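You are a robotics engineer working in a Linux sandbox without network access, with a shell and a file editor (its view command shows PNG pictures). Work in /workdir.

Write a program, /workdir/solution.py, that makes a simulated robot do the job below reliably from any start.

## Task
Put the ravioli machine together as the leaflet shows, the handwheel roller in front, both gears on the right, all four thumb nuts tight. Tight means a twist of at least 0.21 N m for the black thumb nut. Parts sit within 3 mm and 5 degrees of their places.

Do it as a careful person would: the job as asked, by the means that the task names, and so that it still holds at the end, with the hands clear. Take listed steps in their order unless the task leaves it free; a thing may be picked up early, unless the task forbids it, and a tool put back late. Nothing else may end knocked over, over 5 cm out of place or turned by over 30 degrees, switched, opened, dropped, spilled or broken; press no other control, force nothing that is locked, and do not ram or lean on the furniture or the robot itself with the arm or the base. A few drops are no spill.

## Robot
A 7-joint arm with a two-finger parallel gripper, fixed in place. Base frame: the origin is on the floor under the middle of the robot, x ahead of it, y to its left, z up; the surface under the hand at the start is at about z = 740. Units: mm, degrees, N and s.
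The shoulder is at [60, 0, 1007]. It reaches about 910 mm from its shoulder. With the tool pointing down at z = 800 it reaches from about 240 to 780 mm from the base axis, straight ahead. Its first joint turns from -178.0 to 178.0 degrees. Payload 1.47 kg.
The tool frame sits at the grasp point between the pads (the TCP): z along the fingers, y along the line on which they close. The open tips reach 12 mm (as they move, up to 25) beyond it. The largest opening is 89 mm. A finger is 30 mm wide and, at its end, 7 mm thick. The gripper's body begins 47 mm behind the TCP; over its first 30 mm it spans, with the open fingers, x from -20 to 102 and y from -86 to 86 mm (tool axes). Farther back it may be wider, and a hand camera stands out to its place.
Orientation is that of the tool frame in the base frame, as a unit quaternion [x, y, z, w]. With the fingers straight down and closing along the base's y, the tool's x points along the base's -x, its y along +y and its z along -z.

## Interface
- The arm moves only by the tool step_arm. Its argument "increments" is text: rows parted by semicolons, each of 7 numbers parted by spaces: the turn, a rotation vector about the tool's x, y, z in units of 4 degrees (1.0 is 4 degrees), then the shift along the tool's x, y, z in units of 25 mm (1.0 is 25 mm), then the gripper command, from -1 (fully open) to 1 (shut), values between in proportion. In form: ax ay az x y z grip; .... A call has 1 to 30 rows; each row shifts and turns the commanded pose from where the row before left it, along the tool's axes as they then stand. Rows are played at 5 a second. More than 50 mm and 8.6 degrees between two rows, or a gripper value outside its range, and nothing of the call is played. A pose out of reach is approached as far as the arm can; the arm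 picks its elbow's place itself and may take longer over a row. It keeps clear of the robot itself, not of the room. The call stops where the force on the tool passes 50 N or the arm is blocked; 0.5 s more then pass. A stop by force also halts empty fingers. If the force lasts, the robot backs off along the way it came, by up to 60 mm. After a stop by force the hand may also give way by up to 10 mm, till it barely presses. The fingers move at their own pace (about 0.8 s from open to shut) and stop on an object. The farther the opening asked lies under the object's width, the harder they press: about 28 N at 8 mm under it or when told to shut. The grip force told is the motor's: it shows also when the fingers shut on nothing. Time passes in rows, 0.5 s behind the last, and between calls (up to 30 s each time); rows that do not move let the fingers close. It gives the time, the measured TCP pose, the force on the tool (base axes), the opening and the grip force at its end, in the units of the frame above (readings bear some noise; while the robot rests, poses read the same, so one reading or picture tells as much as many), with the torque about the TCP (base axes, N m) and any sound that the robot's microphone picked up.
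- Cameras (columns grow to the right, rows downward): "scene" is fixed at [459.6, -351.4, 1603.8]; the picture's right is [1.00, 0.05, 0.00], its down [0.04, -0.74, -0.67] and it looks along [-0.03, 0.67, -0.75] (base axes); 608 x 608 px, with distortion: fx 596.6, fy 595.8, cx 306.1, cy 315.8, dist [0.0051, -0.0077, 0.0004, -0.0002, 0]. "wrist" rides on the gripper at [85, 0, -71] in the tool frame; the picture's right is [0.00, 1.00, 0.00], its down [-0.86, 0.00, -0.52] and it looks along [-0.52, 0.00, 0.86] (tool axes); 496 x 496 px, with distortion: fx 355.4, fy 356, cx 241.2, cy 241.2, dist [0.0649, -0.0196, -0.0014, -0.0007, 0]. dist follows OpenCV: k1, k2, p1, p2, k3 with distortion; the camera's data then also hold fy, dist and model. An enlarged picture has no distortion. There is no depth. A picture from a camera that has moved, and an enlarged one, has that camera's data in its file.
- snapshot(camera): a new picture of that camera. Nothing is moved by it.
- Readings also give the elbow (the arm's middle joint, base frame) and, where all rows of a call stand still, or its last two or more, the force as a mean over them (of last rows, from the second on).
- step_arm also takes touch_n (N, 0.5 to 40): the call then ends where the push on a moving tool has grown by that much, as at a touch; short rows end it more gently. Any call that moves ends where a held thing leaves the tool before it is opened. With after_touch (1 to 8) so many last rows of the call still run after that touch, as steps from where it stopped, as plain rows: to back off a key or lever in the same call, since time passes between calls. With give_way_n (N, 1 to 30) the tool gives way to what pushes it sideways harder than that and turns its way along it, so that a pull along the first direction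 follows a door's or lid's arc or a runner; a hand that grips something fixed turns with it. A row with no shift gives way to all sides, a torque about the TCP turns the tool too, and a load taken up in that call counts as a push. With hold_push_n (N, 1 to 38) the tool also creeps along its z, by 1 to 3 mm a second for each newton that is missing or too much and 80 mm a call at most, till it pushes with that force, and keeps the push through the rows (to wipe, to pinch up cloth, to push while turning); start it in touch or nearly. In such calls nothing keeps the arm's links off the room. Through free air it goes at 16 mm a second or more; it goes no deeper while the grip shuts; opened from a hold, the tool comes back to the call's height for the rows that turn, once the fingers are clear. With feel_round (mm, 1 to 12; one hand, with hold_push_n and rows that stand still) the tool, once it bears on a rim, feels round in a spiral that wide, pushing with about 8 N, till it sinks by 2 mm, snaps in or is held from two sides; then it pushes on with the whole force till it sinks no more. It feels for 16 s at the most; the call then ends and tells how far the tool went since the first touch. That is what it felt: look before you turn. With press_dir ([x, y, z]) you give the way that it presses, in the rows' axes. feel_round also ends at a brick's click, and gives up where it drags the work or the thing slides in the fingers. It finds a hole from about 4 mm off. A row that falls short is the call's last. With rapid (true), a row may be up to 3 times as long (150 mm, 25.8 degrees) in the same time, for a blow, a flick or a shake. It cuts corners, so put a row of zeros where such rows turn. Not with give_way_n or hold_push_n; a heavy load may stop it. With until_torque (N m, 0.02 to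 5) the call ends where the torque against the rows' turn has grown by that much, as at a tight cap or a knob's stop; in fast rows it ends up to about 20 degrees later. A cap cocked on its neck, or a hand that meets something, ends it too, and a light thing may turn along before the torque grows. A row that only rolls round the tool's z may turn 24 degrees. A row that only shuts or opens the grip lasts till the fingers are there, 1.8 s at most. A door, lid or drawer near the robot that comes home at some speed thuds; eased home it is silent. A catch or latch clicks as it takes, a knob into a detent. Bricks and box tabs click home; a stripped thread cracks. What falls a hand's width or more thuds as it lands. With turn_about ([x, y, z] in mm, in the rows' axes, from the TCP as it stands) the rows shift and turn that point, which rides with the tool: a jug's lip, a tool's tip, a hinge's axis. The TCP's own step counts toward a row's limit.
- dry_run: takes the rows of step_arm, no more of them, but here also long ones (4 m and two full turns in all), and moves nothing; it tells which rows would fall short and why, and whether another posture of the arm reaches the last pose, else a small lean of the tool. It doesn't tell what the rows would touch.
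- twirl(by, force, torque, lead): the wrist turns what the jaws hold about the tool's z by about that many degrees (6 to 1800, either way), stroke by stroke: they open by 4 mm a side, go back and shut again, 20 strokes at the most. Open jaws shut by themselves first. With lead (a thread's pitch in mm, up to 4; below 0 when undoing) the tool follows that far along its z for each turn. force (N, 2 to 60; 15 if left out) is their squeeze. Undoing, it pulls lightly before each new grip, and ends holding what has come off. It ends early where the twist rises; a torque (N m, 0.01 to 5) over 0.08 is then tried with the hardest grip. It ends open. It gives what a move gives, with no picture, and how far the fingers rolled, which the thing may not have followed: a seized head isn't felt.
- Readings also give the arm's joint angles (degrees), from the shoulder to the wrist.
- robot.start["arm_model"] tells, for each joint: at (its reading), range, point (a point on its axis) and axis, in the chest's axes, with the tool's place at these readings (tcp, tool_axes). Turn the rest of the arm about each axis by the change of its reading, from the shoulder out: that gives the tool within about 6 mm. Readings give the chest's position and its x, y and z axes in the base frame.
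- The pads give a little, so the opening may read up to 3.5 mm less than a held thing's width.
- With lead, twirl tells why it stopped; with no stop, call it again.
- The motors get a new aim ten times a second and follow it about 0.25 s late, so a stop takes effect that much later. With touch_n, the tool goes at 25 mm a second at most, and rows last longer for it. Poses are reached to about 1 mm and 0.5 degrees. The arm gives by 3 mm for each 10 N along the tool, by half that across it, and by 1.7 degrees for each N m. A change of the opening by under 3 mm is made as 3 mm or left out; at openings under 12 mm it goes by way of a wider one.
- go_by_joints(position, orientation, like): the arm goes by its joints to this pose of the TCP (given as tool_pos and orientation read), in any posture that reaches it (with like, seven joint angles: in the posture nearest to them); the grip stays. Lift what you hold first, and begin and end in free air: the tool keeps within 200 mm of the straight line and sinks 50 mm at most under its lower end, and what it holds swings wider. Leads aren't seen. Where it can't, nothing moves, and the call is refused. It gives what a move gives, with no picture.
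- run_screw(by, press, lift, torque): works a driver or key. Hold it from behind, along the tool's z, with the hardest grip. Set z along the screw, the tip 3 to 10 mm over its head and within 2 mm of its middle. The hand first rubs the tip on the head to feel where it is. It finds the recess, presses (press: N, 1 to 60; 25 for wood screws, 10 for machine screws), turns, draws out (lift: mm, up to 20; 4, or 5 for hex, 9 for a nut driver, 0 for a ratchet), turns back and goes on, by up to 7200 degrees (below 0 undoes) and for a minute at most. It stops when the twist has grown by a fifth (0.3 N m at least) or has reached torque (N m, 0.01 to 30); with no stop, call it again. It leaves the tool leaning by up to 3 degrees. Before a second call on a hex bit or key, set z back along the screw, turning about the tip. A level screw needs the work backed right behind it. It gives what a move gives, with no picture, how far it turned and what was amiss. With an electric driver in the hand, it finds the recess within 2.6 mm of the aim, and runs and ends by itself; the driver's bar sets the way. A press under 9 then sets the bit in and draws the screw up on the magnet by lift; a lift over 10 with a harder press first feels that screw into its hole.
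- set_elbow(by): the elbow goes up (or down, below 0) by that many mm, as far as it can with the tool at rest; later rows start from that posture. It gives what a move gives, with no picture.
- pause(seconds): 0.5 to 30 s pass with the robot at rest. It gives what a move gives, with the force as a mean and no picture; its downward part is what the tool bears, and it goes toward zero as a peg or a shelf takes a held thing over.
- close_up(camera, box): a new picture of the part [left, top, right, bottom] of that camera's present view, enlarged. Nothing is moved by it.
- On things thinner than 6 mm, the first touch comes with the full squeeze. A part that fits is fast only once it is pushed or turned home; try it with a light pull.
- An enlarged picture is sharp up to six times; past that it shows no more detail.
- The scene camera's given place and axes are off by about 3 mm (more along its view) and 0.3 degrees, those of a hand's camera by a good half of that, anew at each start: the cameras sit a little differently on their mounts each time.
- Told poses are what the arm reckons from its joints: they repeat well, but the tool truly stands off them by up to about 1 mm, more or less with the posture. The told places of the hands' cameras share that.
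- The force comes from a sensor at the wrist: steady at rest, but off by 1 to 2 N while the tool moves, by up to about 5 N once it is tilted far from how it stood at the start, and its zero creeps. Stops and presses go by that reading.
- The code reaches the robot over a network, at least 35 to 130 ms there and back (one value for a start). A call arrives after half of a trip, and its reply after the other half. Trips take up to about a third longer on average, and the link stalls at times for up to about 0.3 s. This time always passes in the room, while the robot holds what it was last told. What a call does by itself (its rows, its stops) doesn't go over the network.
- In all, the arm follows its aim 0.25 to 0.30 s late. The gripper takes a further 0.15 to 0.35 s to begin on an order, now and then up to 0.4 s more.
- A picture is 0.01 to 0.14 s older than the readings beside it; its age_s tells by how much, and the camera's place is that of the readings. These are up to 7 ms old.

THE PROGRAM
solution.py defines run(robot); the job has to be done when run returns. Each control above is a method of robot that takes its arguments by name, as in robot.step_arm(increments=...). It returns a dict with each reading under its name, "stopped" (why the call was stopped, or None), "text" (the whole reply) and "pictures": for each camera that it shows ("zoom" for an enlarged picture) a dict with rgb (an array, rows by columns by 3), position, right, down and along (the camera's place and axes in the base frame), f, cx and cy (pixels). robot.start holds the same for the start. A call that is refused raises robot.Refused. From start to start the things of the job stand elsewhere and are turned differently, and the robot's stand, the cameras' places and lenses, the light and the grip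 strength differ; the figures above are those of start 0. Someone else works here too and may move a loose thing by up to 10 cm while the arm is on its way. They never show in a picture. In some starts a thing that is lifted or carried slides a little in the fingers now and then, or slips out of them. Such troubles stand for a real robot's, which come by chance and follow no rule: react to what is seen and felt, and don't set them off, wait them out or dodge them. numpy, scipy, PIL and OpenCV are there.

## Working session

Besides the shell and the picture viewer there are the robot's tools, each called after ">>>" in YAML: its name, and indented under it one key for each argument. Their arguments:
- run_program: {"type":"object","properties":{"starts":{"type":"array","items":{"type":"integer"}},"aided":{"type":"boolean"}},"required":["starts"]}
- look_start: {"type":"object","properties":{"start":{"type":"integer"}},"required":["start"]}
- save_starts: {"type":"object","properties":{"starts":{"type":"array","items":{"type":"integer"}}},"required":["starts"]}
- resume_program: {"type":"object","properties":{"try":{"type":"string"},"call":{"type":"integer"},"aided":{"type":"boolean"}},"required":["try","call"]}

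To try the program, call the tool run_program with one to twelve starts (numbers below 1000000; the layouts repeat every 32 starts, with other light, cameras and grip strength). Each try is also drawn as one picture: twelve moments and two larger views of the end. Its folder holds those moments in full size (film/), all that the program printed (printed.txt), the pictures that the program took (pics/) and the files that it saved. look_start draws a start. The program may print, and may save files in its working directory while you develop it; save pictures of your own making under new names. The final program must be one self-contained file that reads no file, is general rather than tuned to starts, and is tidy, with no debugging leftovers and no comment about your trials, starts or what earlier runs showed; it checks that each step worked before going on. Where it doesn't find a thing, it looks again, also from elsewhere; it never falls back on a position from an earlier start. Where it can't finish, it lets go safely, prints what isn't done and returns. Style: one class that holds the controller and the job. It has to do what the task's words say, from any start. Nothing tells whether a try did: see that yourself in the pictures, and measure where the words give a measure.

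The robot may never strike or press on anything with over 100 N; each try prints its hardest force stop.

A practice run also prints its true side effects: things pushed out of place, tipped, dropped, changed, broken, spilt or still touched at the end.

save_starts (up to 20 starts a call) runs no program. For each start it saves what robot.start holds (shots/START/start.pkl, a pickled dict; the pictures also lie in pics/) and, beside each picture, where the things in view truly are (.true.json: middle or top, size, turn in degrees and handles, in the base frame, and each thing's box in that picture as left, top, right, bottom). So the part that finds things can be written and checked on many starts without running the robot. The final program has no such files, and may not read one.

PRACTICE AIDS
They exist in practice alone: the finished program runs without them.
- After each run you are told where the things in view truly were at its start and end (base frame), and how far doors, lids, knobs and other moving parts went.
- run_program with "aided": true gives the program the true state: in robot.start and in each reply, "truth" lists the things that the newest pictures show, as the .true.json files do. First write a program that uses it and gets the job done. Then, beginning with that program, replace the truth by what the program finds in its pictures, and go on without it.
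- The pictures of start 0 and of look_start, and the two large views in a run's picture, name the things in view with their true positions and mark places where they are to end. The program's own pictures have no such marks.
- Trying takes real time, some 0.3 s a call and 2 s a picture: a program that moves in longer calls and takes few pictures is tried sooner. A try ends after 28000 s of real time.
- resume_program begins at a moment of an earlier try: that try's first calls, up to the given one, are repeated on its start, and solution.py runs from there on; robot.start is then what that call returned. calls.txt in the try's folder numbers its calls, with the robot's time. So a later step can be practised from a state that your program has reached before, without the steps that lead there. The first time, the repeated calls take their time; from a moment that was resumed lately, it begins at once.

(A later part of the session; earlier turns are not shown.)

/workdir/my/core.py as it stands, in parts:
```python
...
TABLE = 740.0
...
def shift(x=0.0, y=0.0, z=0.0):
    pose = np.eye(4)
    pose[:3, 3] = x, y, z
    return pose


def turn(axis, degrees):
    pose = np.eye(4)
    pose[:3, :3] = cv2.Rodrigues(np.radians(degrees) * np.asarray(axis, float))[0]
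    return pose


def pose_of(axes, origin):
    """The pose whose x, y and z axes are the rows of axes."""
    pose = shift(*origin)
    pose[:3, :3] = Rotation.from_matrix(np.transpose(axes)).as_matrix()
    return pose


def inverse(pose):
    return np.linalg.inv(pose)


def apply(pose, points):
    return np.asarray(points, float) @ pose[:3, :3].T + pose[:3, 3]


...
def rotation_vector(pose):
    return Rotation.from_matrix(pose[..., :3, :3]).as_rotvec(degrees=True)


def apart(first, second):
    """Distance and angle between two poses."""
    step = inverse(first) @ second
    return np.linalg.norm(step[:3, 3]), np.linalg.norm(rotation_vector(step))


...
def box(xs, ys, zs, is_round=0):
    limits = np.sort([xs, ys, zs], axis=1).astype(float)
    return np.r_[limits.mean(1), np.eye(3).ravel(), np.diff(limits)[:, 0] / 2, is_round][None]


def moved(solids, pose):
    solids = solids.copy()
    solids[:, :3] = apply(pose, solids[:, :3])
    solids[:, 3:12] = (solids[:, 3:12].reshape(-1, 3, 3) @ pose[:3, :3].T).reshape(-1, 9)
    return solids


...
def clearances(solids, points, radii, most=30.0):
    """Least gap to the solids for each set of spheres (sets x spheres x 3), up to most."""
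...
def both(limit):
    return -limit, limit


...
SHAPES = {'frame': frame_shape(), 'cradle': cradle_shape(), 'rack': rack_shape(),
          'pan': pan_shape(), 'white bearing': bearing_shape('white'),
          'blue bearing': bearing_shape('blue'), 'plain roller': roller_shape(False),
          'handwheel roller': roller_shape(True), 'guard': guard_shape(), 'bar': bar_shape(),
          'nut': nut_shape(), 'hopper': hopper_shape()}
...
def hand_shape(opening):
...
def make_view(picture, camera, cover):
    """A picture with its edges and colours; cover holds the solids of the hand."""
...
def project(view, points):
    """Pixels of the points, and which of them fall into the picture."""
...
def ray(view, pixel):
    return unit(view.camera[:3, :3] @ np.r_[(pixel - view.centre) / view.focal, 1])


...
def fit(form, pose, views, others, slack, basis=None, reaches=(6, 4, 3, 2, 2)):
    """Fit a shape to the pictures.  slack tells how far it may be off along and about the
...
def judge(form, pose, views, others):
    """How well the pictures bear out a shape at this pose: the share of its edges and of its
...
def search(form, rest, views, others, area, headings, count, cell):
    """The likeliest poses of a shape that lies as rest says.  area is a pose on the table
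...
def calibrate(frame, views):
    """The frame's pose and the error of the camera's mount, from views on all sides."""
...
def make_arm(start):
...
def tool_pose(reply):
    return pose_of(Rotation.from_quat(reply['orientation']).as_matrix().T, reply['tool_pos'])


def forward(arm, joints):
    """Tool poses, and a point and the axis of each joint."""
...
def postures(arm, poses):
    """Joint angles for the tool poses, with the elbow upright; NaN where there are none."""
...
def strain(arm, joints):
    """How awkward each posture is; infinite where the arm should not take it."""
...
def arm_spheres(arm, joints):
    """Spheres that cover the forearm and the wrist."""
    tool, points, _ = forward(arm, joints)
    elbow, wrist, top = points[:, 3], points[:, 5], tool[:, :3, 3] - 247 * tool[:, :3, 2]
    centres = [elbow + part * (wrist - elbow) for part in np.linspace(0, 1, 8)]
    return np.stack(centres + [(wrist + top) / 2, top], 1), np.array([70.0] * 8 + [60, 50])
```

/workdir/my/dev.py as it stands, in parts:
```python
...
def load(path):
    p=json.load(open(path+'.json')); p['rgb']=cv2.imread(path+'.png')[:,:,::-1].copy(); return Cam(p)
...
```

View /workdir/start0/pics/000_scene.png

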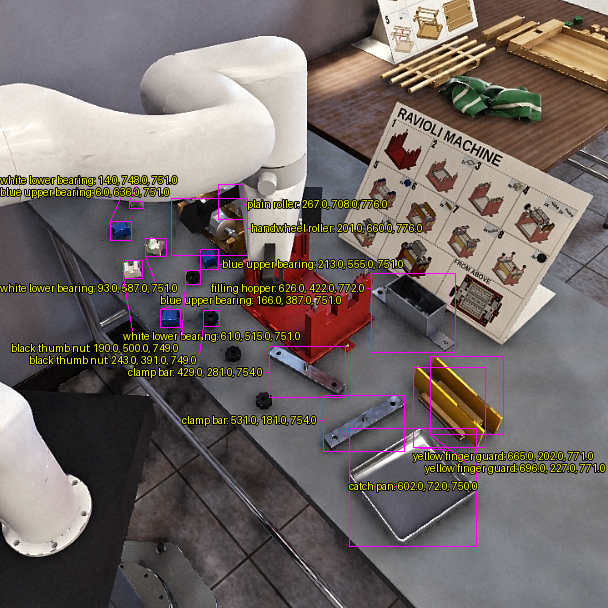

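```bash
cd /workdir/my; cat ex.py; cat dev.py; cat pp; cat mont.py; ls ../shots/0 ../shots/0/pics; ls ../runs/013_start6 | head -50
```

```text
from dev import *
def T(p,R=np.eye(3)):
    M=np.eye(4); M[:3,:3]=R; M[:3,3]=p; return M
inv=np.linalg.inv
def tip(w): return -24.9+np.sqrt(2500-(w/2-10.5)**2)
def G(p,yaw,w,pitch=0,roll=0):
    R=down(yaw,pitch,roll); return T(np.array(p,float)-R[:,2]*tip(w),R)
F=T([550.2,49.5,740],rz(-90))
def up(M,d): return T([0,0,d])@M
S0=pickle.load(open('/workdir/shots/6/start.pkl','rb'))
class X(Arm):
    def __init__(s,robot,g=-1):
        Arm.__init__(s,robot); s.k=Kin(S0); s.g=g; s.n=0
        if not hasattr(s,'p'): s.take(robot.pause(seconds=0.5))
        s.cmd=s.M
    def move(s,p,R=None,step=40,turn=8,still=0,**kw):
        r=s.play(s.rows(p,R,step,turn,s.cmd[:3,3],s.cmd[:3,:3])+[[0]*6+[s.g]]*still,**kw)
        s.cmd=T(p,R)
        if r['stopped']: s.play([[0]*6+[s.g]]); s.cmd=s.M
        return r
    @property
    def M(s): return T(s.p,s.R)
    def say(s,tag,M=None):
        r=s.st; e=''
        if M is not None: e='err %s %s'%(s.p-M[:3,3],np.degrees(logr(s.R@M[:3,:3].T)))
        print('%6.1f'%r['time_s'],tag,'F',r['wrist_force'],'Tq',r['torque'],'w',r['opening'],'gf',r['gripper_force'],e,[l for l in r['text'].split('\n') if not l.startswith('joints allow') and l.split(':')[0] not in ('time_s','tool_pos','orientation','wrist_force','torque','opening','gripper_force','joint angles','elbow','chest position','chest axes','truth')])
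    def q(s,M):
        q=s.k.ik(M[:3,3],M[:3,:3])
        if q is not None: q[6]=(q[6]+180)%360-180
        return q
    def go(s,M,tag='go'):
        q=s.q(M); assert q is not None,('no ik',M)
        s.joints(M[:3,3],M[:3,:3],like=[float(v) for v in q]); s.cmd=M; s.say(tag+' '+str(q.round(0)),M)
    def to(s,M,tag='to',**kw):
        r=s.move(M[:3,3],M[:3,:3],**kw); s.say(tag,M); return r
    def w(s,w,tag='grip'):
        s.grip(float(np.clip(1-w/44.4,-1,1))); s.say(tag)
    def pic(s,name,cam='wrist'):
        c=s.snap(cam); keep(s,c,f'v{s.n:02d}_{name}',cam); s.n+=1
        return s.r.get('truth')
    def side(s,name,P,size=250):
        sc=Cam(S0['pictures']['scene']); uv=sc.proj(P); h=sc.f*size/2/np.linalg.norm(P-sc.pos)
        c=s.zoom([uv[0]-h,uv[1]-h,uv[0]+h,uv[1]+h],'scene'); keep(s,c,f'v{s.n:02d}_{name}'); s.n+=1
        return s.r.get('truth')
    def best(s,P,Gs,Tg):
        "choose flip"
        o=[]
        for g in Gs:
            for f1 in (0,180):
                a=P@T([0,0,0],rz(f1))@g; qa=s.q(a)
                for f2 in (0,180):
                    b=Tg@T([0,0,0],rz(f2))@g; qb=s.q(b)
                    if qa is not None and qb is not None: o.append((abs(qa[6])+abs(qb[6]),len(o),a,b))
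        return min(o)[2:]
    def pick(s,A,wo,h=200):
        s.w(wo); s.go(up(A,h)); s.to(up(A,25),still=1); s.to(A,'down',touch_n=10); s.w(0,'shut'); s.to(up(A,20),step=10,still=2); s.to(up(A,h))
def tr(truth,name):
    for t in truth or []:
        if name in t['name']:
            c=(inv(F)@np.r_[t['centre'],1])[:3]; print('   truth',t['name'],t['centre'],'inF',c,'yaw',t['yaw']+90,'tilt',t['tilt'])
import numpy as np, json, cv2, pickle
from scipy.spatial.transform import Rotation as Rot
np.set_printoptions(precision=2,suppress=True,linewidth=200)
def unit(v): v=np.asarray(v,float); return v/np.linalg.norm(v)
def rz(d): return Rot.from_euler('z',d,degrees=True).as_matrix()
def ry(d): return Rot.from_euler('y',d,degrees=True).as_matrix()
def rx(d): return Rot.from_euler('x',d,degrees=True).as_matrix()
def down(yaw, pitch=0, roll=0):
    "tool x points along yaw; pitch>0 tips the fingers toward tool +x"
    return rz(yaw)@np.diag([1.,-1,-1])@ry(pitch)@rx(roll)
CAM=np.array([85.,0,-71]); CAMZ=unit([-0.516,0,0.8565])
class Cam:
    def __init__(s,p):
        s.pos=np.array(p['position'],float)
        R=np.array([p['right'],p['down'],p['along']],float)
        u,_,v=np.linalg.svd(R); s.R=u@v
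        s.f=p['f']; s.fy=p.get('fy',p['f']); s.cx=p['cx']; s.cy=p['cy']; s.dist=np.array(p.get('dist',[0]*5),float)
        s.rgb=p.get('rgb')
    def proj(s,P):
        q=(np.asarray(P,float)-s.pos)@s.R.T
        x=q[...,0]/q[...,2]; y=q[...,1]/q[...,2]
        k1,k2,p1,p2,k3=s.dist; r2=x*x+y*y; g=1+k1*r2+k2*r2*r2+k3*r2**3
        xd=x*g+2*p1*x*y+p2*(r2+2*x*x); yd=y*g+p1*(r2+2*y*y)+2*p2*x*y
        return np.stack([s.f*xd+s.cx,s.fy*yd+s.cy],-1)
    def ray(s,uv):
        uv=np.asarray(uv,float).reshape(-1,1,2)
        K=np.array([[s.f,0,s.cx],[0,s.fy,s.cy],[0,0,1]])
        n=cv2.undistortPoints(uv,K,s.dist).reshape(-1,2)
        d=np.c_[n,np.ones(len(n))]@s.R
        return d/np.linalg.norm(d,axis=1,keepdims=True)
    def hit(s,uv,z):
        d=s.ray(uv); return s.pos+d*((z-s.pos[2])/d[:,2:3])
def load(path):
    p=json.load(open(path+'.json')); p['rgb']=cv2.imread(path+'.png')[:,:,::-1].copy(); return Cam(p)
class Arm:
    def __init__(s,robot):
        s.robot=robot; s.g=-1.0; s.take(robot.start)
    def take(s,r):
        s.r=r
        if 'tool_pos' in r:
            s.st=r
            s.p=np.array(r['tool_pos'],float); s.R=Rot.from_quat(r['orientation']).as_matrix()
        return r
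    def rows(s,p,R,step=40,turn=8,p0=None,R0=None):
        p0=s.p if p0 is None else p0; R0=s.R if R0 is None else R0
        w=Rot.from_matrix(R0.T@R).as_rotvec(); d=np.asarray(p,float)-p0
        n=max(1,int(np.ceil(max(np.linalg.norm(d)/step,np.degrees(np.linalg.norm(w))/turn))))
        out=[]
        for i in range(n):
            Ri=R0@Rot.from_rotvec(w*i/n).as_matrix()
            out.append(list(np.degrees(w)/n/4)+list(Ri.T@d/n/25)+[s.g])
        return out
    def play(s,rows,**kw):
        for i in range(0,len(rows),30):
            txt='; '.join(' '.join('%.5f'%v for v in r) for r in rows[i:i+30])
            r=s.take(s.robot.step_arm(increments=txt,**kw))
            if r['stopped']: print('STOP',r['stopped']); break
        return r
    def move(s,p,R=None,step=40,turn=8,still=0,**kw):
        R=s.R if R is None else R
        r=s.play(s.rows(p,R,step,turn)+[[0]*6+[s.g]]*still,**kw)
        s.err=(s.p-p, np.degrees(Rot.from_matrix(R.T@s.R).as_rotvec()))
        return r
    def grip(s,g,n=1):
        s.g=g; return s.play([[0]*6+[g]]*n)
    def joints(s,p,R,**kw):
        return s.take(s.robot.go_by_joints(position=list(map(float,p)),orientation=Rot.from_matrix(R).as_quat().tolist(),**kw))
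    def snap(s,cam='wrist'):
        r=s.take(s.robot.snapshot(camera=cam)); return Cam(r['pictures'][cam])
    def zoom(s,box,cam='wrist'):
        r=s.take(s.robot.close_up(camera=cam,box=[int(b) for b in box])); return Cam(r['pictures']['zoom'])
    def aim(s,target,dist,R):
        "tool position that puts target on the wrist camera's axis"
        return np.asarray(target,float)-R@CAMZ*dist-R@CAM
def rodr(w): return cv2.Rodrigues(np.asarray(w,float))[0]
def logr(R): return Rot.from_matrix(R).as_rotvec()
class Kin:
    def __init__(s,start):
        m=start['arm_model']; A=np.array(start['chest axes']).T; o=np.array(start['chest position'])
        s.at=np.array(m['at']); s.rng=np.array(m['range']); s.pt=np.array(m['point'])@A.T+o
        s.ax=np.array(m['axis'])@A.T; s.ax/=np.linalg.norm(s.ax,axis=1,keepdims=True)
        s.p0=np.array(start['tool_pos']); s.R0=Rot.from_quat(start['orientation']).as_matrix()
    def fk(s,q):
        R=np.eye(3); t=np.zeros(3); P=[];A=[]
        for i in range(7):
            P.append(R@s.pt[i]+t); A.append(R@s.ax[i])
            Ri=rodr(s.ax[i]*np.radians(q[i]-s.at[i])); t=t+R@(s.pt[i]-Ri@s.pt[i]); R=R@Ri
        return R@s.p0+t,R@s.R0,np.array(P),np.array(A)
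    def ik(s,p,R,q=None):
        if q is None:
            az=np.degrees(np.arctan2(p[1]-s.pt[0,1],p[0]-s.pt[0,0])); yaw=np.degrees(np.arctan2(R[1,1],R[0,1]))+90
            q=[az,20,0,95,0,60,(az-yaw+180)%360-180]
        q=np.array(q,float); fr=[0,1,3,4,5,6]; q[2]=0
        for it in range(60):
            pp,RR,P,A=s.fk(q); e=np.r_[p-pp,logr(R@RR.T)*300]
            if np.abs(e).max()<0.05: return q
            J=np.hstack([np.cross(A,pp-P),A*300]).T[:,fr]
            d=np.degrees(np.linalg.solve(J.T@J+50*np.eye(6),J.T@e)); q[fr]+=d*min(1,20/np.abs(d).max())
        return None
def goto(a,p,R,step=40,turn=8,still=2):
    "rows along the joint-space line"
    k=Kin(a.robot.start); q0=k.ik(a.p,a.R,a.st['joint angles']); q1=k.ik(np.asarray(p,float),R)
    assert q1 is not None,'no ik'
    n=int(np.ceil(max(np.abs(q1-q0).max()/turn*1.3,np.linalg.norm(p-a.p)/step*1.2,1)))
    rows=[];pp,RR=a.p,a.R
    for i in range(1,n+1):
        p2,R2,_,_=k.fk(q0+(q1-q0)*i/n)
        if i==n: p2,R2=np.asarray(p,float),R
        rows+=a.rows(p2,R2,48,8.4,pp,RR); pp,RR=p2,R2
    r=a.play(rows+[[0]*6+[a.g]]*still)
    a.err=(a.p-p, np.degrees(logr(R.T@a.R))); a.q=q1
    return r
def keep(a,c,name,key='zoom'):
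    cv2.imwrite(name+'.png',c.rgb[:,:,::-1])
    pic={k:(np.asarray(v).tolist()) for k,v in a.r['pictures'][key].items() if k!='rgb'}
    pic.update(tool_pos=a.p.tolist(),tool_R=a.R.tolist(),opening=a.st['opening'])
    json.dump(pic,open(name+'.json','w'))

def jgo(a,p,R,still=2):
    k=Kin(a.robot.start); q1=k.ik(np.asarray(p,float),R); assert q1 is not None,'no ik'
    t=a.st['time_s']; r=a.joints(p,R,like=[float(v) for v in q1]); a.dt=r['time_s']-t; a.q=q1
    a.err0=(a.p-p, np.degrees(logr(R.T@a.R)))
    if still: r=a.play([[0]*6+[a.g]]*still)
    a.err=(a.p-p, np.degrees(logr(R.T@a.R))); return r
#!/bin/bash
sed -e "s/stopped in row \([0-9]*\): the force on the tool changed by as much as was asked; the commanded pose now lies on the row's line, as far along as the tool got/TOUCH\1/g" ../runs/$1*/printed.txt | cut -c1-${2:-170}
import sys
from PIL import Image
def mont(out, files, cols=2, size=None):
    ims=[Image.open(f).convert('RGB') for f in files]
    if size: ims=[i.resize((size,int(size*i.height/i.width)),Image.LANCZOS) for i in ims]
    w=max(i.width for i in ims); h=max(i.height for i in ims)
    rows=(len(ims)+cols-1)//cols
    M=Image.new('RGB',(w*cols,h*rows))
    for k,i in enumerate(ims): M.paste(i,((k%cols)*w,(k//cols)*h))
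    M.save(out)
if __name__=='__main__':
    mont(sys.argv[1], sys.argv[4:], int(sys.argv[2]), int(sys.argv[3]) or None)
../shots/0:
pics
start.pkl

../shots/0/pics:
000_scene.json
000_scene.png
000_scene.true.json
000_wrist.json
000_wrist.png
000_wrist.true.json
calls.txt
film
film.png
pics
printed.txt
solution.py
v00_nut.json
v00_nut.png
v01_nut.json
v01_nut.png
v02_nut.json
v02_nut.png
v03_nut.json
v03_nut.png
v04_nut.json
v04_nut.png
v05_nut.json
v05_nut.png
v06_nut.json
v06_nut.png
v07_nut.json
v07_nut.png
v08_hopper.json
v08_hopper.png
```

```bash
cd /workdir; python3 - <<'E'
import pickle, json, numpy as np
s=pickle.load(open('shots/0/start.pkl','rb'))
for k,v in s.items():
    if k=='pictures':
        for c,p in v.items(): print(c,{a:(b.shape if hasattr(b,'shape') and b.size>20 else b) for a,b in p.items()})
    else: print(k,v)
import glob
f=sorted(glob.glob('shots/0/pics/*.true.json'))
print(f)
print(open(f[0]).read()[:2500])
E
cat solution.py | head -80
```

```text
stopped None
text time_s: 0.0
tool_pos: [394.4, 192.5, 1077.3]
orientation: [0.0, 1.0, 0.0, -0.001]
wrist_force: [0.0, 0.0, 0.0]
torque: [0.0, 0.0, 0.0]
opening: 89.0
gripper_force: 0.0
joint angles: [66.7, -21.3, -30.1, 116.8, -10.5, 82.0, -140.2]
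elbow: [59.0, -68.9, 1296.2]
chest position: [-0.1, 0.1, 1007.0]
chest axes: [[1.0, 0.0002, 0.0], [-0.0002, 1.0, 0.0], [0.0, 0.0, 1.0]]
time_s 0.0
tool_pos [394.4, 192.5, 1077.3]
orientation [0.0, 1.0, 0.0, -0.001]
wrist_force [0.0, 0.0, 0.0]
torque [0.0, 0.0, 0.0]
opening 89.0
gripper_force 0.0
joint angles [66.7, -21.3, -30.1, 116.8, -10.5, 82.0, -140.2]
elbow [59.0, -68.9, 1296.2]
chest position [-0.1, 0.1, 1007.0]
chest axes [[1.0, 0.0002, 0.0], [-0.0002, 1.0, 0.0], [0.0, 0.0, 1.0]]
scene {'position': array([ 459.6, -351.4, 1603.8]), 'right': array([0.9987, 0.0505, 0.    ]), 'down': array([ 0.0376, -0.7444, -0.6667]), 'along': array([-0.0336,  0.6659, -0.7453]), 'f': 596.6, 'cx': 306.1, 'cy': 315.8, 'fy': 595.8, 'dist': array([ 0.0051, -0.0077,  0.0004, -0.0002,  0.    ]), 'model': 'radial', 'age_s': 0.129, 'rgb': (608, 608, 3)}
wrist {'position': array([ 308.8,  191.5, 1149. ]), 'right': array([ 2.4e-03,  1.0e+00, -3.0e-04]), 'down': array([ 0.8564, -0.0019,  0.5161]), 'along': array([ 0.5161, -0.0015, -0.8565]), 'f': 355.4, 'cx': 241.2, 'cy': 241.2, 'fy': 356.0, 'dist': array([ 0.0649, -0.0196, -0.0014, -0.0007,  0.    ]), 'model': 'radial', 'age_s': 0.118, 'rgb': (496, 496, 3)}
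arm_model {'at': [66.71, -21.33, -30.13, 116.83, -10.52, 82.03, -140.16], 'range': [[-175.0, 175.0], [-116.0, 118.0], [-175.0, 175.0], [-3.0, 181.0], [-175.0, 175.0], [-95.0, 178.0], [-175.0, 175.0]], 'point': [[60.0, 0.0, 0.0], [60.0, 0.0, 0.0], [17.9, -97.9, 272.9], [58.8, -69.5, 289.4], [336.6, 143.5, 317.0], [336.6, 143.5, 317.0], [394.8, 192.3, 220.0]], 'axis': [[0.0, 0.0, 1.0], [-0.9185, 0.3953, 0.0], [-0.1438, -0.3342, 0.9315], [-0.6096, 0.7714, 0.1826], [0.7606, 0.6341, -0.1396], [-0.6401, 0.7683, 0.0019], [-0.002, 0.0009, -1.0]], 'slides': [False, False, False, False, False, False, False], 'tcp': [394.5, 192.4, 70.2], 'tool_axes': [[-1.0, 0.0007, 0.002], [0.0007, 1.0, 0.0009], [-0.002, 0.0009, -1.0]]}
['shots/0/pics/000_scene.true.json', 'shots/0/pics/000_wrist.true.json']
{"time_s": 0.0, "things": [{"name": "white lower bearing", "centre": [93.0, 587.0, 751.0], "size": [25.0, 33.0, 22.0], "yaw": -107.0, "tilt": 0, "foot_top_z": [740.0, 762.0], "box": [145, 238, 166, 256]}, {"name": "blue upper bearing", "centre": [166.0, 387.0, 751.0], "size": [25.0, 33.0, 22.0], "yaw": -83.0, "tilt": 0, "foot_top_z": [740.0, 762.0], "box": [160, 309, 180, 327]}, {"name": "blue upper bearing", "centre": [6.0, 636.0, 751.0], "size": [25.0, 33.0, 22.0], "yaw": -54.0, "tilt": 0, "foot_top_z": [740.0, 762.0], "box": [110, 221, 131, 240]}, {"name": "white lower bearing", "centre": [14.0, 748.0, 751.0], "size": [25.0, 33.0, 22.0], "yaw": 5.0, "tilt": 0, "foot_top_z": [740.0, 762.0], "box": [129, 201, 143, 208]}, {"name": "blue upper bearing", "centre": [213.0, 555.0, 751.0], "size": [25.0, 33.0, 22.0], "yaw": 25.0, "tilt": 0, "foot_top_z": [740.0, 762.0], "box": [200, 249, 218, 269]}, {"name": "white lower bearing", "centre": [61.0, 515.0, 751.0], "size": [25.0, 33.0, 22.0], "yaw": 107.0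, "tilt": 0, "foot_top_z": [740.0, 762.0], "box": [123, 260, 142, 278]}, {"name": "handwheel roller", "centre": [201.0, 660.0, 776.0], "size": [242.0, 52.0, 52.0], "yaw": -44.0, "tilt": 2, "foot_top_z": [749.0, 803.0], "box": [171, 198, 247, 255]}, {"name": "plain roller", "centre": [267.0, 708.0, 776.0], "size": [213.0, 52.0, 52.0], "yaw": -44.0, "tilt": 2, "foot_top_z": [749.0, 803.0], "box": [218, 184, 243, 219]}, {"name": "catch pan", "centre": [602.0, 72.0, 750.0], "size": [130.0, 150.0, 20.0], "yaw": -54.0, "tilt": 0, "foot_top_z": [740.0, 760.0], "box": [349, 428, 476, 546]}, {"name": "yellow finger guard", "centre": [665.0, 202.0, 771.0], "size": [152.0, 4.0, 50.0], "yaw": -52.0, "tilt": 0, "foot_top_z": [746.0, 796.0], "box": [413, 367, 485, 447]}, {"name": "clamp bar", "centre": [429.0, 281.0, 754.0], "size": [24.0, 150.0, 28.0], "yaw": 58.0, "tilt": 0, "foot_top_z": [740.0, 768.0], "box": [269, 346, 345, 397]}, {"name": "yellow finger guard", "centre": [696.0, 227.0, 771.0], "size": [152.0, 4.0, 50.0], "yaw": -52.0, "tilt": 0, "foot_top_z": [746.0, 796.0], "box": [430, 356, 503, 434]}, {"name": "clamp bar", "centre": [531.0, 181.0, 754.0], "size": [24.0, 150.0, 28.0], "yaw": -54.0, "tilt": 0, "foot_top_z": [740.0, 768.0], "box": [323, 395, 404, 451]}, {"name": "filling hopper", "centre": [626.0, 422.0, 772.0], "size": [194.0, 56.0, 65.0], "yaw": 133.0, "tilt": 0, "foot_top_z": [740.0, 805.0], "box": [371, 273, 455, 352]}, {"name": "black thumb nut", "ce
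import sys; sys.path.insert(0,'/workdir/my')
from ex import *
def run(robot):
    a=X(robot)
    a.go(T([450,0,1000],down(0)))
    for (x,y,yaw),sx in zip([(432,-284,-58),(396,-138,-122)],(1,-1)):
        P=T([x,y,740],rz(yaw)); A,B=a.best(P,[G([0,0,3.5],90,24)],F@T([85*sx,0,120]))
        a.pick(A,36); a.go(up(B,130)); a.to(up(B,36),still=2); a.to(up(B,-2),'down',touch_n=6)
        a.w(34); a.to(up(B,100)); 
    for (x,y,yaw),(sx,sy),off in zip([(341,53,-85),(408,23,-164),(362,213,132)],[(1,-1),(-1,-1),(1,1)],(0,22.5,22.5)):
        P=T([x,y,740],rz(yaw)); A,B=a.best(P,[G([0,0,4],y+off,27) for y in (0,45,90,135)],F@T([85*sx,60*sy,148]))
        a.pick(A,40); a.go(up(B,80)); a.to(up(B,8),still=2); a.pic('nut'); a.to(up(B,-6),'down',touch_n=3)
        a.side('nut',B[:3,3],120)
        if a.st['opening']>10:
          for i in range(4):
            r=a.take(robot.twirl(by=1800,force=15,torque=0.3,lead=1.25)); a.say('twirl',B); print(r['joint angles'])
          a.side('nut',B[:3,3],120)
        a.cmd=a.M; a.g=1-40/44.4; a.w(40); a.to(up(a.cmd,100))
    P=T([664,-44,740],rz(84)); A,B=a.best(P,[G([0,0,45],0,56)],F@T([0,0,132]))
    a.pick(A,70,230); a.go(up(B,80)); a.to(up(B,24),still=2); a.pic('hopper'); a.to(up(B,-2),'down',touch_n=6); a.w(70); a.to(up(B,80))
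```

```bash
cd /workdir; cat > my/t3.py <<'E'
import sys; sys.path.insert(0,'/workdir/my')
from core import *
import pickle, json, glob, collections
np.set_printoptions(precision=1,suppress=True,linewidth=200)
D=collections.defaultdict(list)
for n in list(range(16))+[32,33,34,35]:
    s=pickle.load(open(f'shots/{n}/start.pkl','rb')); p=s['pictures']['scene']
    v=make_view(p,pose_of([p['right'],p['down'],p['along']],p['position']),np.empty((0,16)))
    m=(v.colours['red']>0.5).astype(np.uint8)
    m=cv2.morphologyEx(m,cv2.MORPH_OPEN,np.ones((3,3)))
    k,lab,st,ce=cv2.connectedComponentsWithStats(m)
    o=[]
    for i in np.argsort(-st[1:,4])[:3]+1:
        d=ray(v,ce[i]); t=(800-v.camera[2,3])/d[2]; P=v.camera[:3,3]+t*d
        o.append('%s r%.0f b%.0f a%.0f'%(P[:2],np.hypot(*P[:2]),np.degrees(np.arctan2(P[1],P[0])),st[i,4]*(t/v.focal[0])**2/100))
    print(n,' | '.join(o))
    arm=make_arm(s); seen=set()
    for f in glob.glob(f'shots/{n}/pics/*.true.json'):
        for t in json.load(open(f))['things']:
            key=(t['name'],tuple(t['centre']))
            if key in seen or n>15: continue
            seen.add(key); c=np.array(t['centre'][:2])-arm.shoulder[:2]
            D[t['name']].append((np.hypot(*c),(t['yaw']-np.degrees(np.arctan2(c[1],c[0]))+90)%180-90))
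for k,v in D.items():
    v=sorted(v,reverse=True); print(k,len(v),'min %.0f'%v[-1][0],' '.join('%.0f/%.0f'%x for x in v[:9]))
E
python3 my/t3.py
```

```text
0 [428.9 389.3] r579 b42 a276 | [624.3 897.3] r1093 b55 a36 | [631.6 493.2] r801 b38 a4
1 [538.5  40.9] r540 b4 a333 | [1062.6  473.8] r1163 b24 a30 | [773.4  92.8] r779 b7 a3
2 [520.2 370.5] r639 b35 a314 | [709.5 896.3] r1143 b52 a38 | [706.6 529.9] r883 b37 a4
3 [380.  348.6] r516 b43 a302 | [553.1 915.7] r1070 b59 a27 | [580.7 420.2] r717 b36 a3
4 [426.6 312.7] r529 b36 a335 | [696.5 710.9] r995 b46 a40 | [551.8 484.8] r734 b41 a4
5 [ 310.7 -348.6] r467 b-48 a317 | [ 909.2 -438.2] r1009 b-26 a30 | [ 446.  -490.4] r663 b-48 a3
6 [528.7  41.3] r530 b4 a345 | [984.1 255.6] r1017 b15 a36 | [747.2 -42.5] r748 b-3 a4
7 [464.5 419.7] r626 b42 a328 | [836.2 671.4] r1072 b39 a33 | [660.1 466.8] r808 b35 a3
8 [463.  363.7] r589 b38 a338 | [508.7 918.4] r1050 b61 a21 | [1100.7  163.9] r1113 b8 a3
9 [419.6 333. ] r536 b38 a310 | [ 531.3 1017.1] r1147 b62 a17 | [532.2 533.6] r754 b45 a4
10 [503.8 403.3] r645 b39 a330 | [599.9 903.8] r1085 b56 a30 | [700.9 512.9] r868 b36 a3
11 [584.3 -13.9] r584 b-1 a340 | [1034.6  257.7] r1066 b14 a26 | [811.5 -44.1] r813 b-3 a3
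12 [585.1 188.4] r615 b18 a303 | [921.7 469.3] r1034 b27 a37 | [770.8 308.4] r830 b22 a3
13 [387.8 368.8] r535 b44 a346 | [497.6 921.7] r1047 b62 a27 | [540.2 556.8] r776 b46 a4
14 [430.3 317.9] r535 b36 a332 | [665.9 756.7] r1008 b49 a44 | [522.2 531.5] r745 b46 a4
15 [533.7 -17.5] r534 b-2 a333 | [1082.4  272.5] r1116 b14 a31 | [773.6 -83.6] r778 b-6 a4
32 [409.1 418.7] r585 b46 a339 | [747.  725.5] r1041 b44 a36 | [619.3 517.5] r807 b40 a3
33 [519.7  24.9] r520 b3 a322 | [1023.   374.2] r1089 b20 a33 | [756.2  78.2] r760 b6 a4
34 [524.3 370.4] r642 b35 a342 | [704.5 884.6] r1131 b51 a31 | [707.5 528.5] r883 b37 a4
35 [366.2 391.4] r536 b47 a332 | [700.8 641.7] r950 b42 a32 | [556.5 474.9] r732 b40 a3
white lower bearing 63 min 297 784/76 749/-89 747/-28 729/33 703/87 701/79 699/7 672/-1 661/16
blue upper bearing 63 min 321 787/25 785/-90 738/64 721/72 710/38 688/5 683/-5 678/-61 668/57
handwheel roller 16 min 494 718/63 680/61 675/58 674/82 650/59 638/62 620/58 620/55 614/66
plain roller 16 min 571 785/66 751/84 745/64 738/62 713/64 703/66 683/70 682/63 680/60
catch pan 16 min 527 794/-18 691/30 690/47 688/65 663/-52 654/36 646/-10 634/-11 621/58
yellow finger guard 32 min 531 800/-47 772/87 772/-45 734/-76 732/87 731/-64 704/-67 696/-75 695/-62
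clamp bar 32 min 363 659/34 636/-21 635/-2 606/-50 592/-50 574/-63 567/-50 546/-44 529/-69
filling hopper 16 min 606 869/41 854/-48 832/-20 800/39 785/82 757/-71 752/10 733/-84 713/-70
black thumb nut 2 min 432 517/-60 432/45
```

```bash
cd /workdir; python3 my/mont.py my/a.png 4 400 $(for i in 1 2 3 4 5 7 8 9 10 11 12 13; do echo shots/$i/pics/000_scene.png; done)
```

```text
(no output)
```

View /workdir/my/a.png

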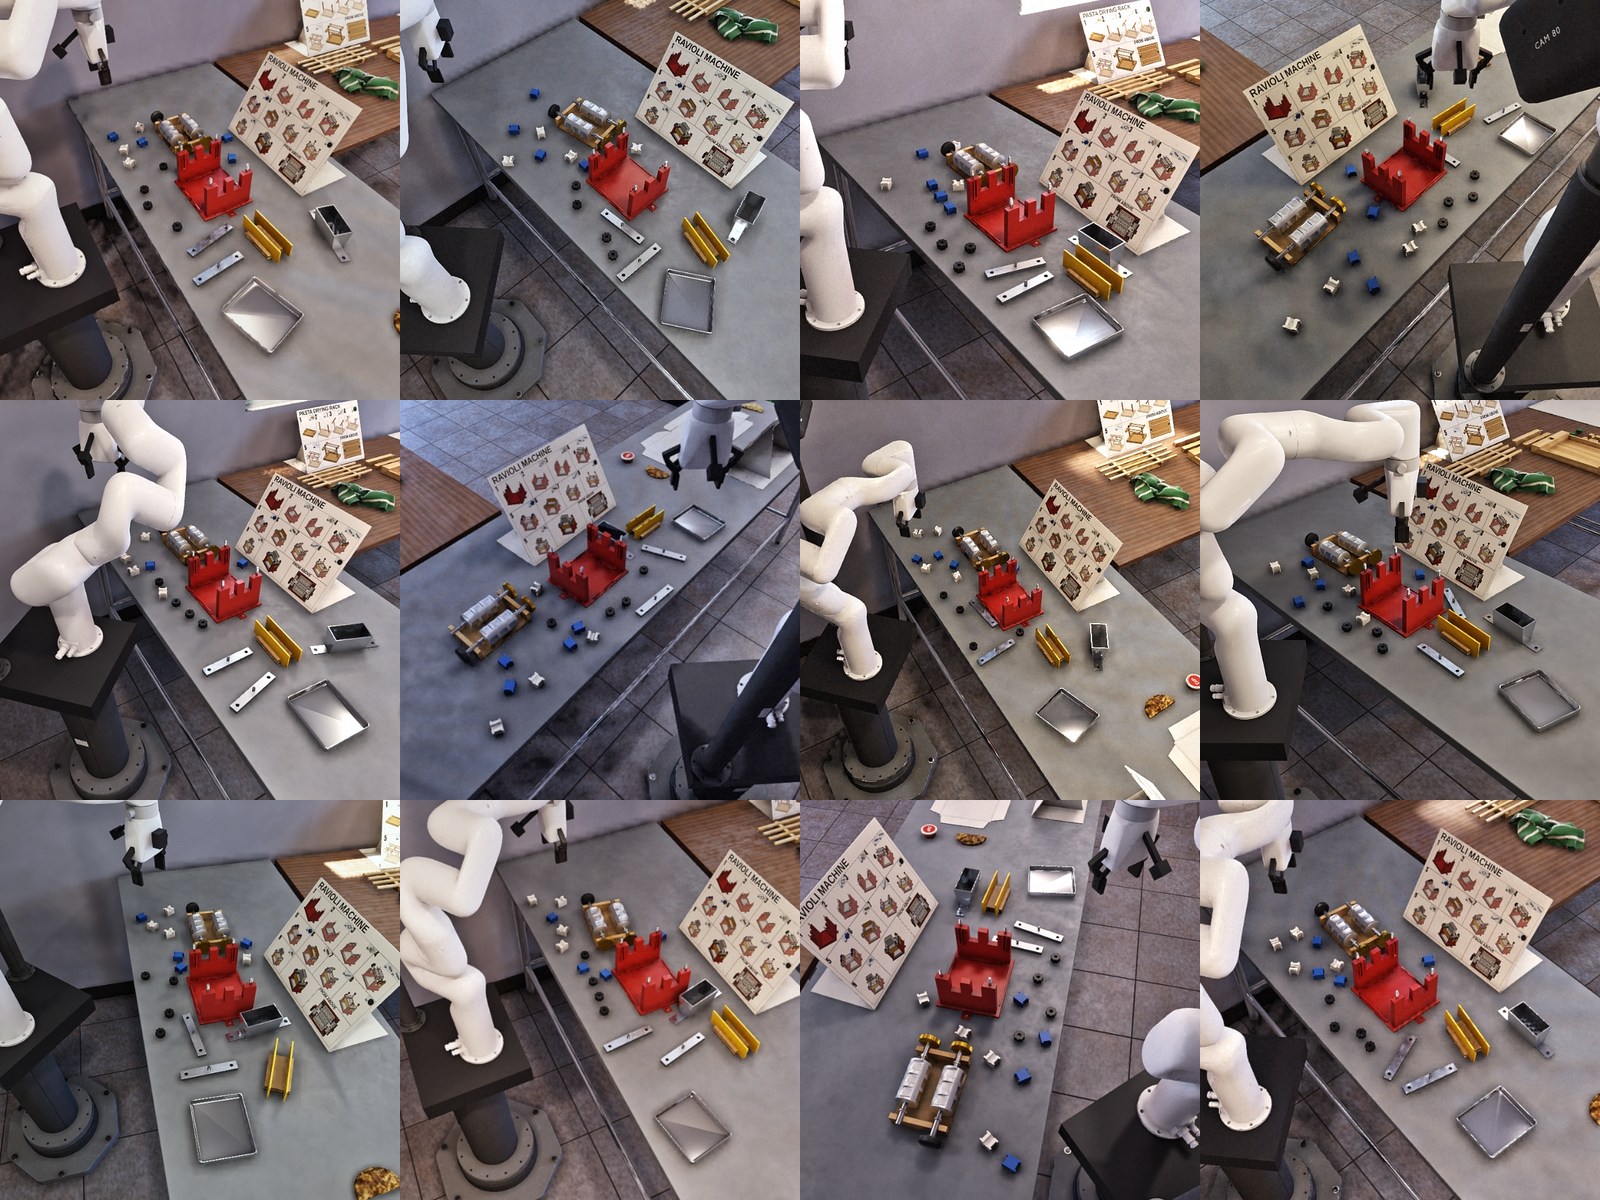

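```bash
cd /workdir; cat > my/leaf.py <<'E'
import sys; sys.path.insert(0,'/workdir/my')
from core import *
import pickle
from scipy.optimize import least_squares
np.set_printoptions(precision=1,suppress=True,linewidth=200)
px={0:[(397,102),(576,186),(504,344),(339,241)],
 1:np.array([(264,50),(372,105),(299,192),(217,146)])*1.52,
 5:np.array([(271,72),(385,128),(322,219),(228,162)])*1.52,
 8:np.array([(258,79),(350,143),(279,211),(213,153)])*1.52,
 7:np.array([(86,72),(183,23),(208,125),(127,172)])*1.52,
 2:np.array([(276,31),(394,104),(335,189),(236,117)])*1.52}
for n,c in px.items():
    s=pickle.load(open(f'shots/{n}/start.pkl','rb')); p=s['pictures']['scene']
    v=make_view(p,pose_of([p['right'],p['down'],p['along']],p['position']),np.empty((0,16)))
    def f(a):
        M=shift(a[0],a[1],742)@turn(Z,a[2])@turn(X,-a[3]); w,h=a[4]/2,a[5]
        return (project(v,apply(M,[(-w,0,h),(w,0,h),(w,0,0),(-w,0,0)]))[0]-c).ravel()
    r=least_squares(f,[600,400,-60,20,380,280]); print(n,r.x,np.abs(r.fun).max())
E
python3 my/leaf.py
```

```text
0 [636.2 504.3 -41.4  24.7 391.3 306. ] 6.106088480650897
1 [744.1  90.1 -79.2  41.  398.8 339.3] 9.55364735745502
5 [ 418.3 -496.8 -125.8   34.   417.4  318.3] 4.7202275346096485
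8 [561.1 537.3 -38.4  49.3 435.4 336.6] 7.481703168760191
7 [623.5 482.3 -49.7  18.7 352.6 335.1] 2.7735283537705655
2 [717.  541.4 -45.   27.3 424.2 299.8] 1.767699291436827
```

```bash
cd /workdir; cat > my/surv.py <<'E'
"""dev: collect survey pictures"""
import sys; sys.path.insert(0,'/workdir/my')
from core import *
import pickle, time
np.set_printoptions(precision=1,suppress=True,linewidth=200)
NOTHING=np.empty((0,16))
def camera_pose(p): return pose_of([p['right'],p['down'],p['along']],p['position'])
class S:
    def __init__(s,robot):
        s.robot=robot; s.reply=robot.start; s.arm=make_arm(robot.start)
        s.camera=inverse(tool_pose(robot.start))@camera_pose(robot.start['pictures']['wrist'])
        s.log=[]; s.obst=box(both(2000),both(2000),(600,900)); s.mount=np.eye(4)
    def call(s,name,**kw):
        s.reply=getattr(s.robot,name)(**kw); return s.reply
    def gaps(s,joints):
        tools=forward(s.arm,joints)[0]; c,r=hand_shape(88).hull; c=c[::4]; r=r[::4]
        pts=c@tools[:,:3,:3].transpose(0,2,1)+tools[:,None,:3,3]
        return np.minimum(clearances(s.obst,pts,r),clearances(s.obst,*arm_spheres(s.arm,joints)))
    def look(s,name,target,dist,unlike=(),tilts=(0,12,24,36),want=0):
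        c=[(t,shift(*target)@turn(Z,b)@turn(X,180+t)@turn(Z,r)@shift(z=-dist)@inverse(s.camera)) for t in tilts for b in range(0,360,45 if t else 360) for r in range(0,360,30)]
        tilt=np.array([a for a,b in c]); P=np.array([b for a,b in c]); q=postures(s.arm,P); now=np.array(s.reply['joint angles'])
        cost=strain(s.arm,q)+np.abs(tilt-want)/12+np.nan_to_num(np.abs(q-now).max(1))/150
        for v in unlike:
            cam=P@s.camera
            cost+=3*np.exp(-(np.linalg.norm(rotation_vector(inverse(v.camera)@cam),axis=1)/60)**2)+3*np.exp(-(np.linalg.norm(cam[:,:3,3]-v.camera[:3,3],axis=1)/120)**2)
        for i in np.argsort(cost):
            if not np.isfinite(cost[i]): print('no view',name); return
            if s.gaps(now+np.linspace(0.1,1,10)[:,None]*(q[i]-now)).min()>10: break
        t=s.reply['time_s']
        try: r=s.call('go_by_joints',position=P[i][:3,3].tolist(),orientation=Rotation.from_matrix(P[i][:3,:3]).as_quat().tolist(),like=q[i].tolist())
        except s.robot.Refused as e: print('refused',e); return
        a=tool_pose(r); tt=r['time_s']-t; r=s.call('snapshot',camera='wrist'); p=r['pictures']['wrist']
        print(name,'tilt',tilt[i],'cost %.1f'%cost[i],q[i],np.array(r['joint angles'])-q[i],'dt %.1f'%tt,'settle %.2f %.2f'%apart(a,tool_pose(r)),'err %.2f %.2f'%apart(P[i],tool_pose(r)),r['stopped'])
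        s.log.append((name,{k:v for k,v in r.items()}))
        return make_view(p,camera_pose(p)@s.mount,moved(hand_shape(88).solids[6:],tool_pose(r)))
def run(robot):
    s=S(robot); p=robot.start['pictures']['scene']; v=make_view(p,camera_pose(p),NOTHING)
    m=cv2.morphologyEx((v.colours['red']>0.5).astype(np.uint8),cv2.MORPH_OPEN,np.ones((3,3)))
    k,lab,st,ce=cv2.connectedComponentsWithStats(m); d=ray(v,ce[1+st[1:,4].argmax()])
    P=v.camera[:3,3]+d*(790-v.camera[2,3])/d[2]
    s.obst=box(both(2000),both(2000),(600,1020))
    w=s.look('first',P,430)
    t=time.time()
    (sc,F),=search(SHAPES['frame'],np.eye(4),[w],NOTHING,(shift(P[0],P[1],TABLE),both(90),both(90)),range(0,180,4),1,3.0)
    if (F[:3,3]-s.arm.shoulder)@F[:3,1]<0: F=F@turn(Z,180)
    F=fit(SHAPES['frame'],F,[w],NOTHING,np.array([20,20,0,0,0,5]))
    print('frame',sc,F[:3,3],rotation_vector(F),judge(SHAPES['frame'],F,[w],NOTHING),time.time()-t)
    s.obst=moved(np.vstack([box(both(2000),both(2000),(-100,160)),box(both(350),(170,500),(0,310))]),F)
    vs=[]
    for i in range(4):
        w=s.look('cal',apply(F,(0,0,70)),310,vs,want=20)
        if w: vs.append(w)
    F,s.mount=calibrate(F,vs); print('cal',F[:3,3],rotation_vector(F),s.mount[:3,3],10*rotation_vector(s.mount),judge(SHAPES['frame'],F,vs,NOTHING))
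    for x,y in [(-440,0),(-220,0),(0,-110),(220,0),(440,0)]:
        s.look('survey',apply(F,(x,y,0)),430)
    s.look('leaflet',apply(F,(0,230,120)),480,tilts=(36,48),want=45)
    pickle.dump((robot.start,F,s.mount,s.log),open('survey.pkl','wb'))
E
cat > solution.py <<'E'
import sys; sys.path.insert(0,'/workdir/my')
from surv import run
E
```

```text
(no output)
```

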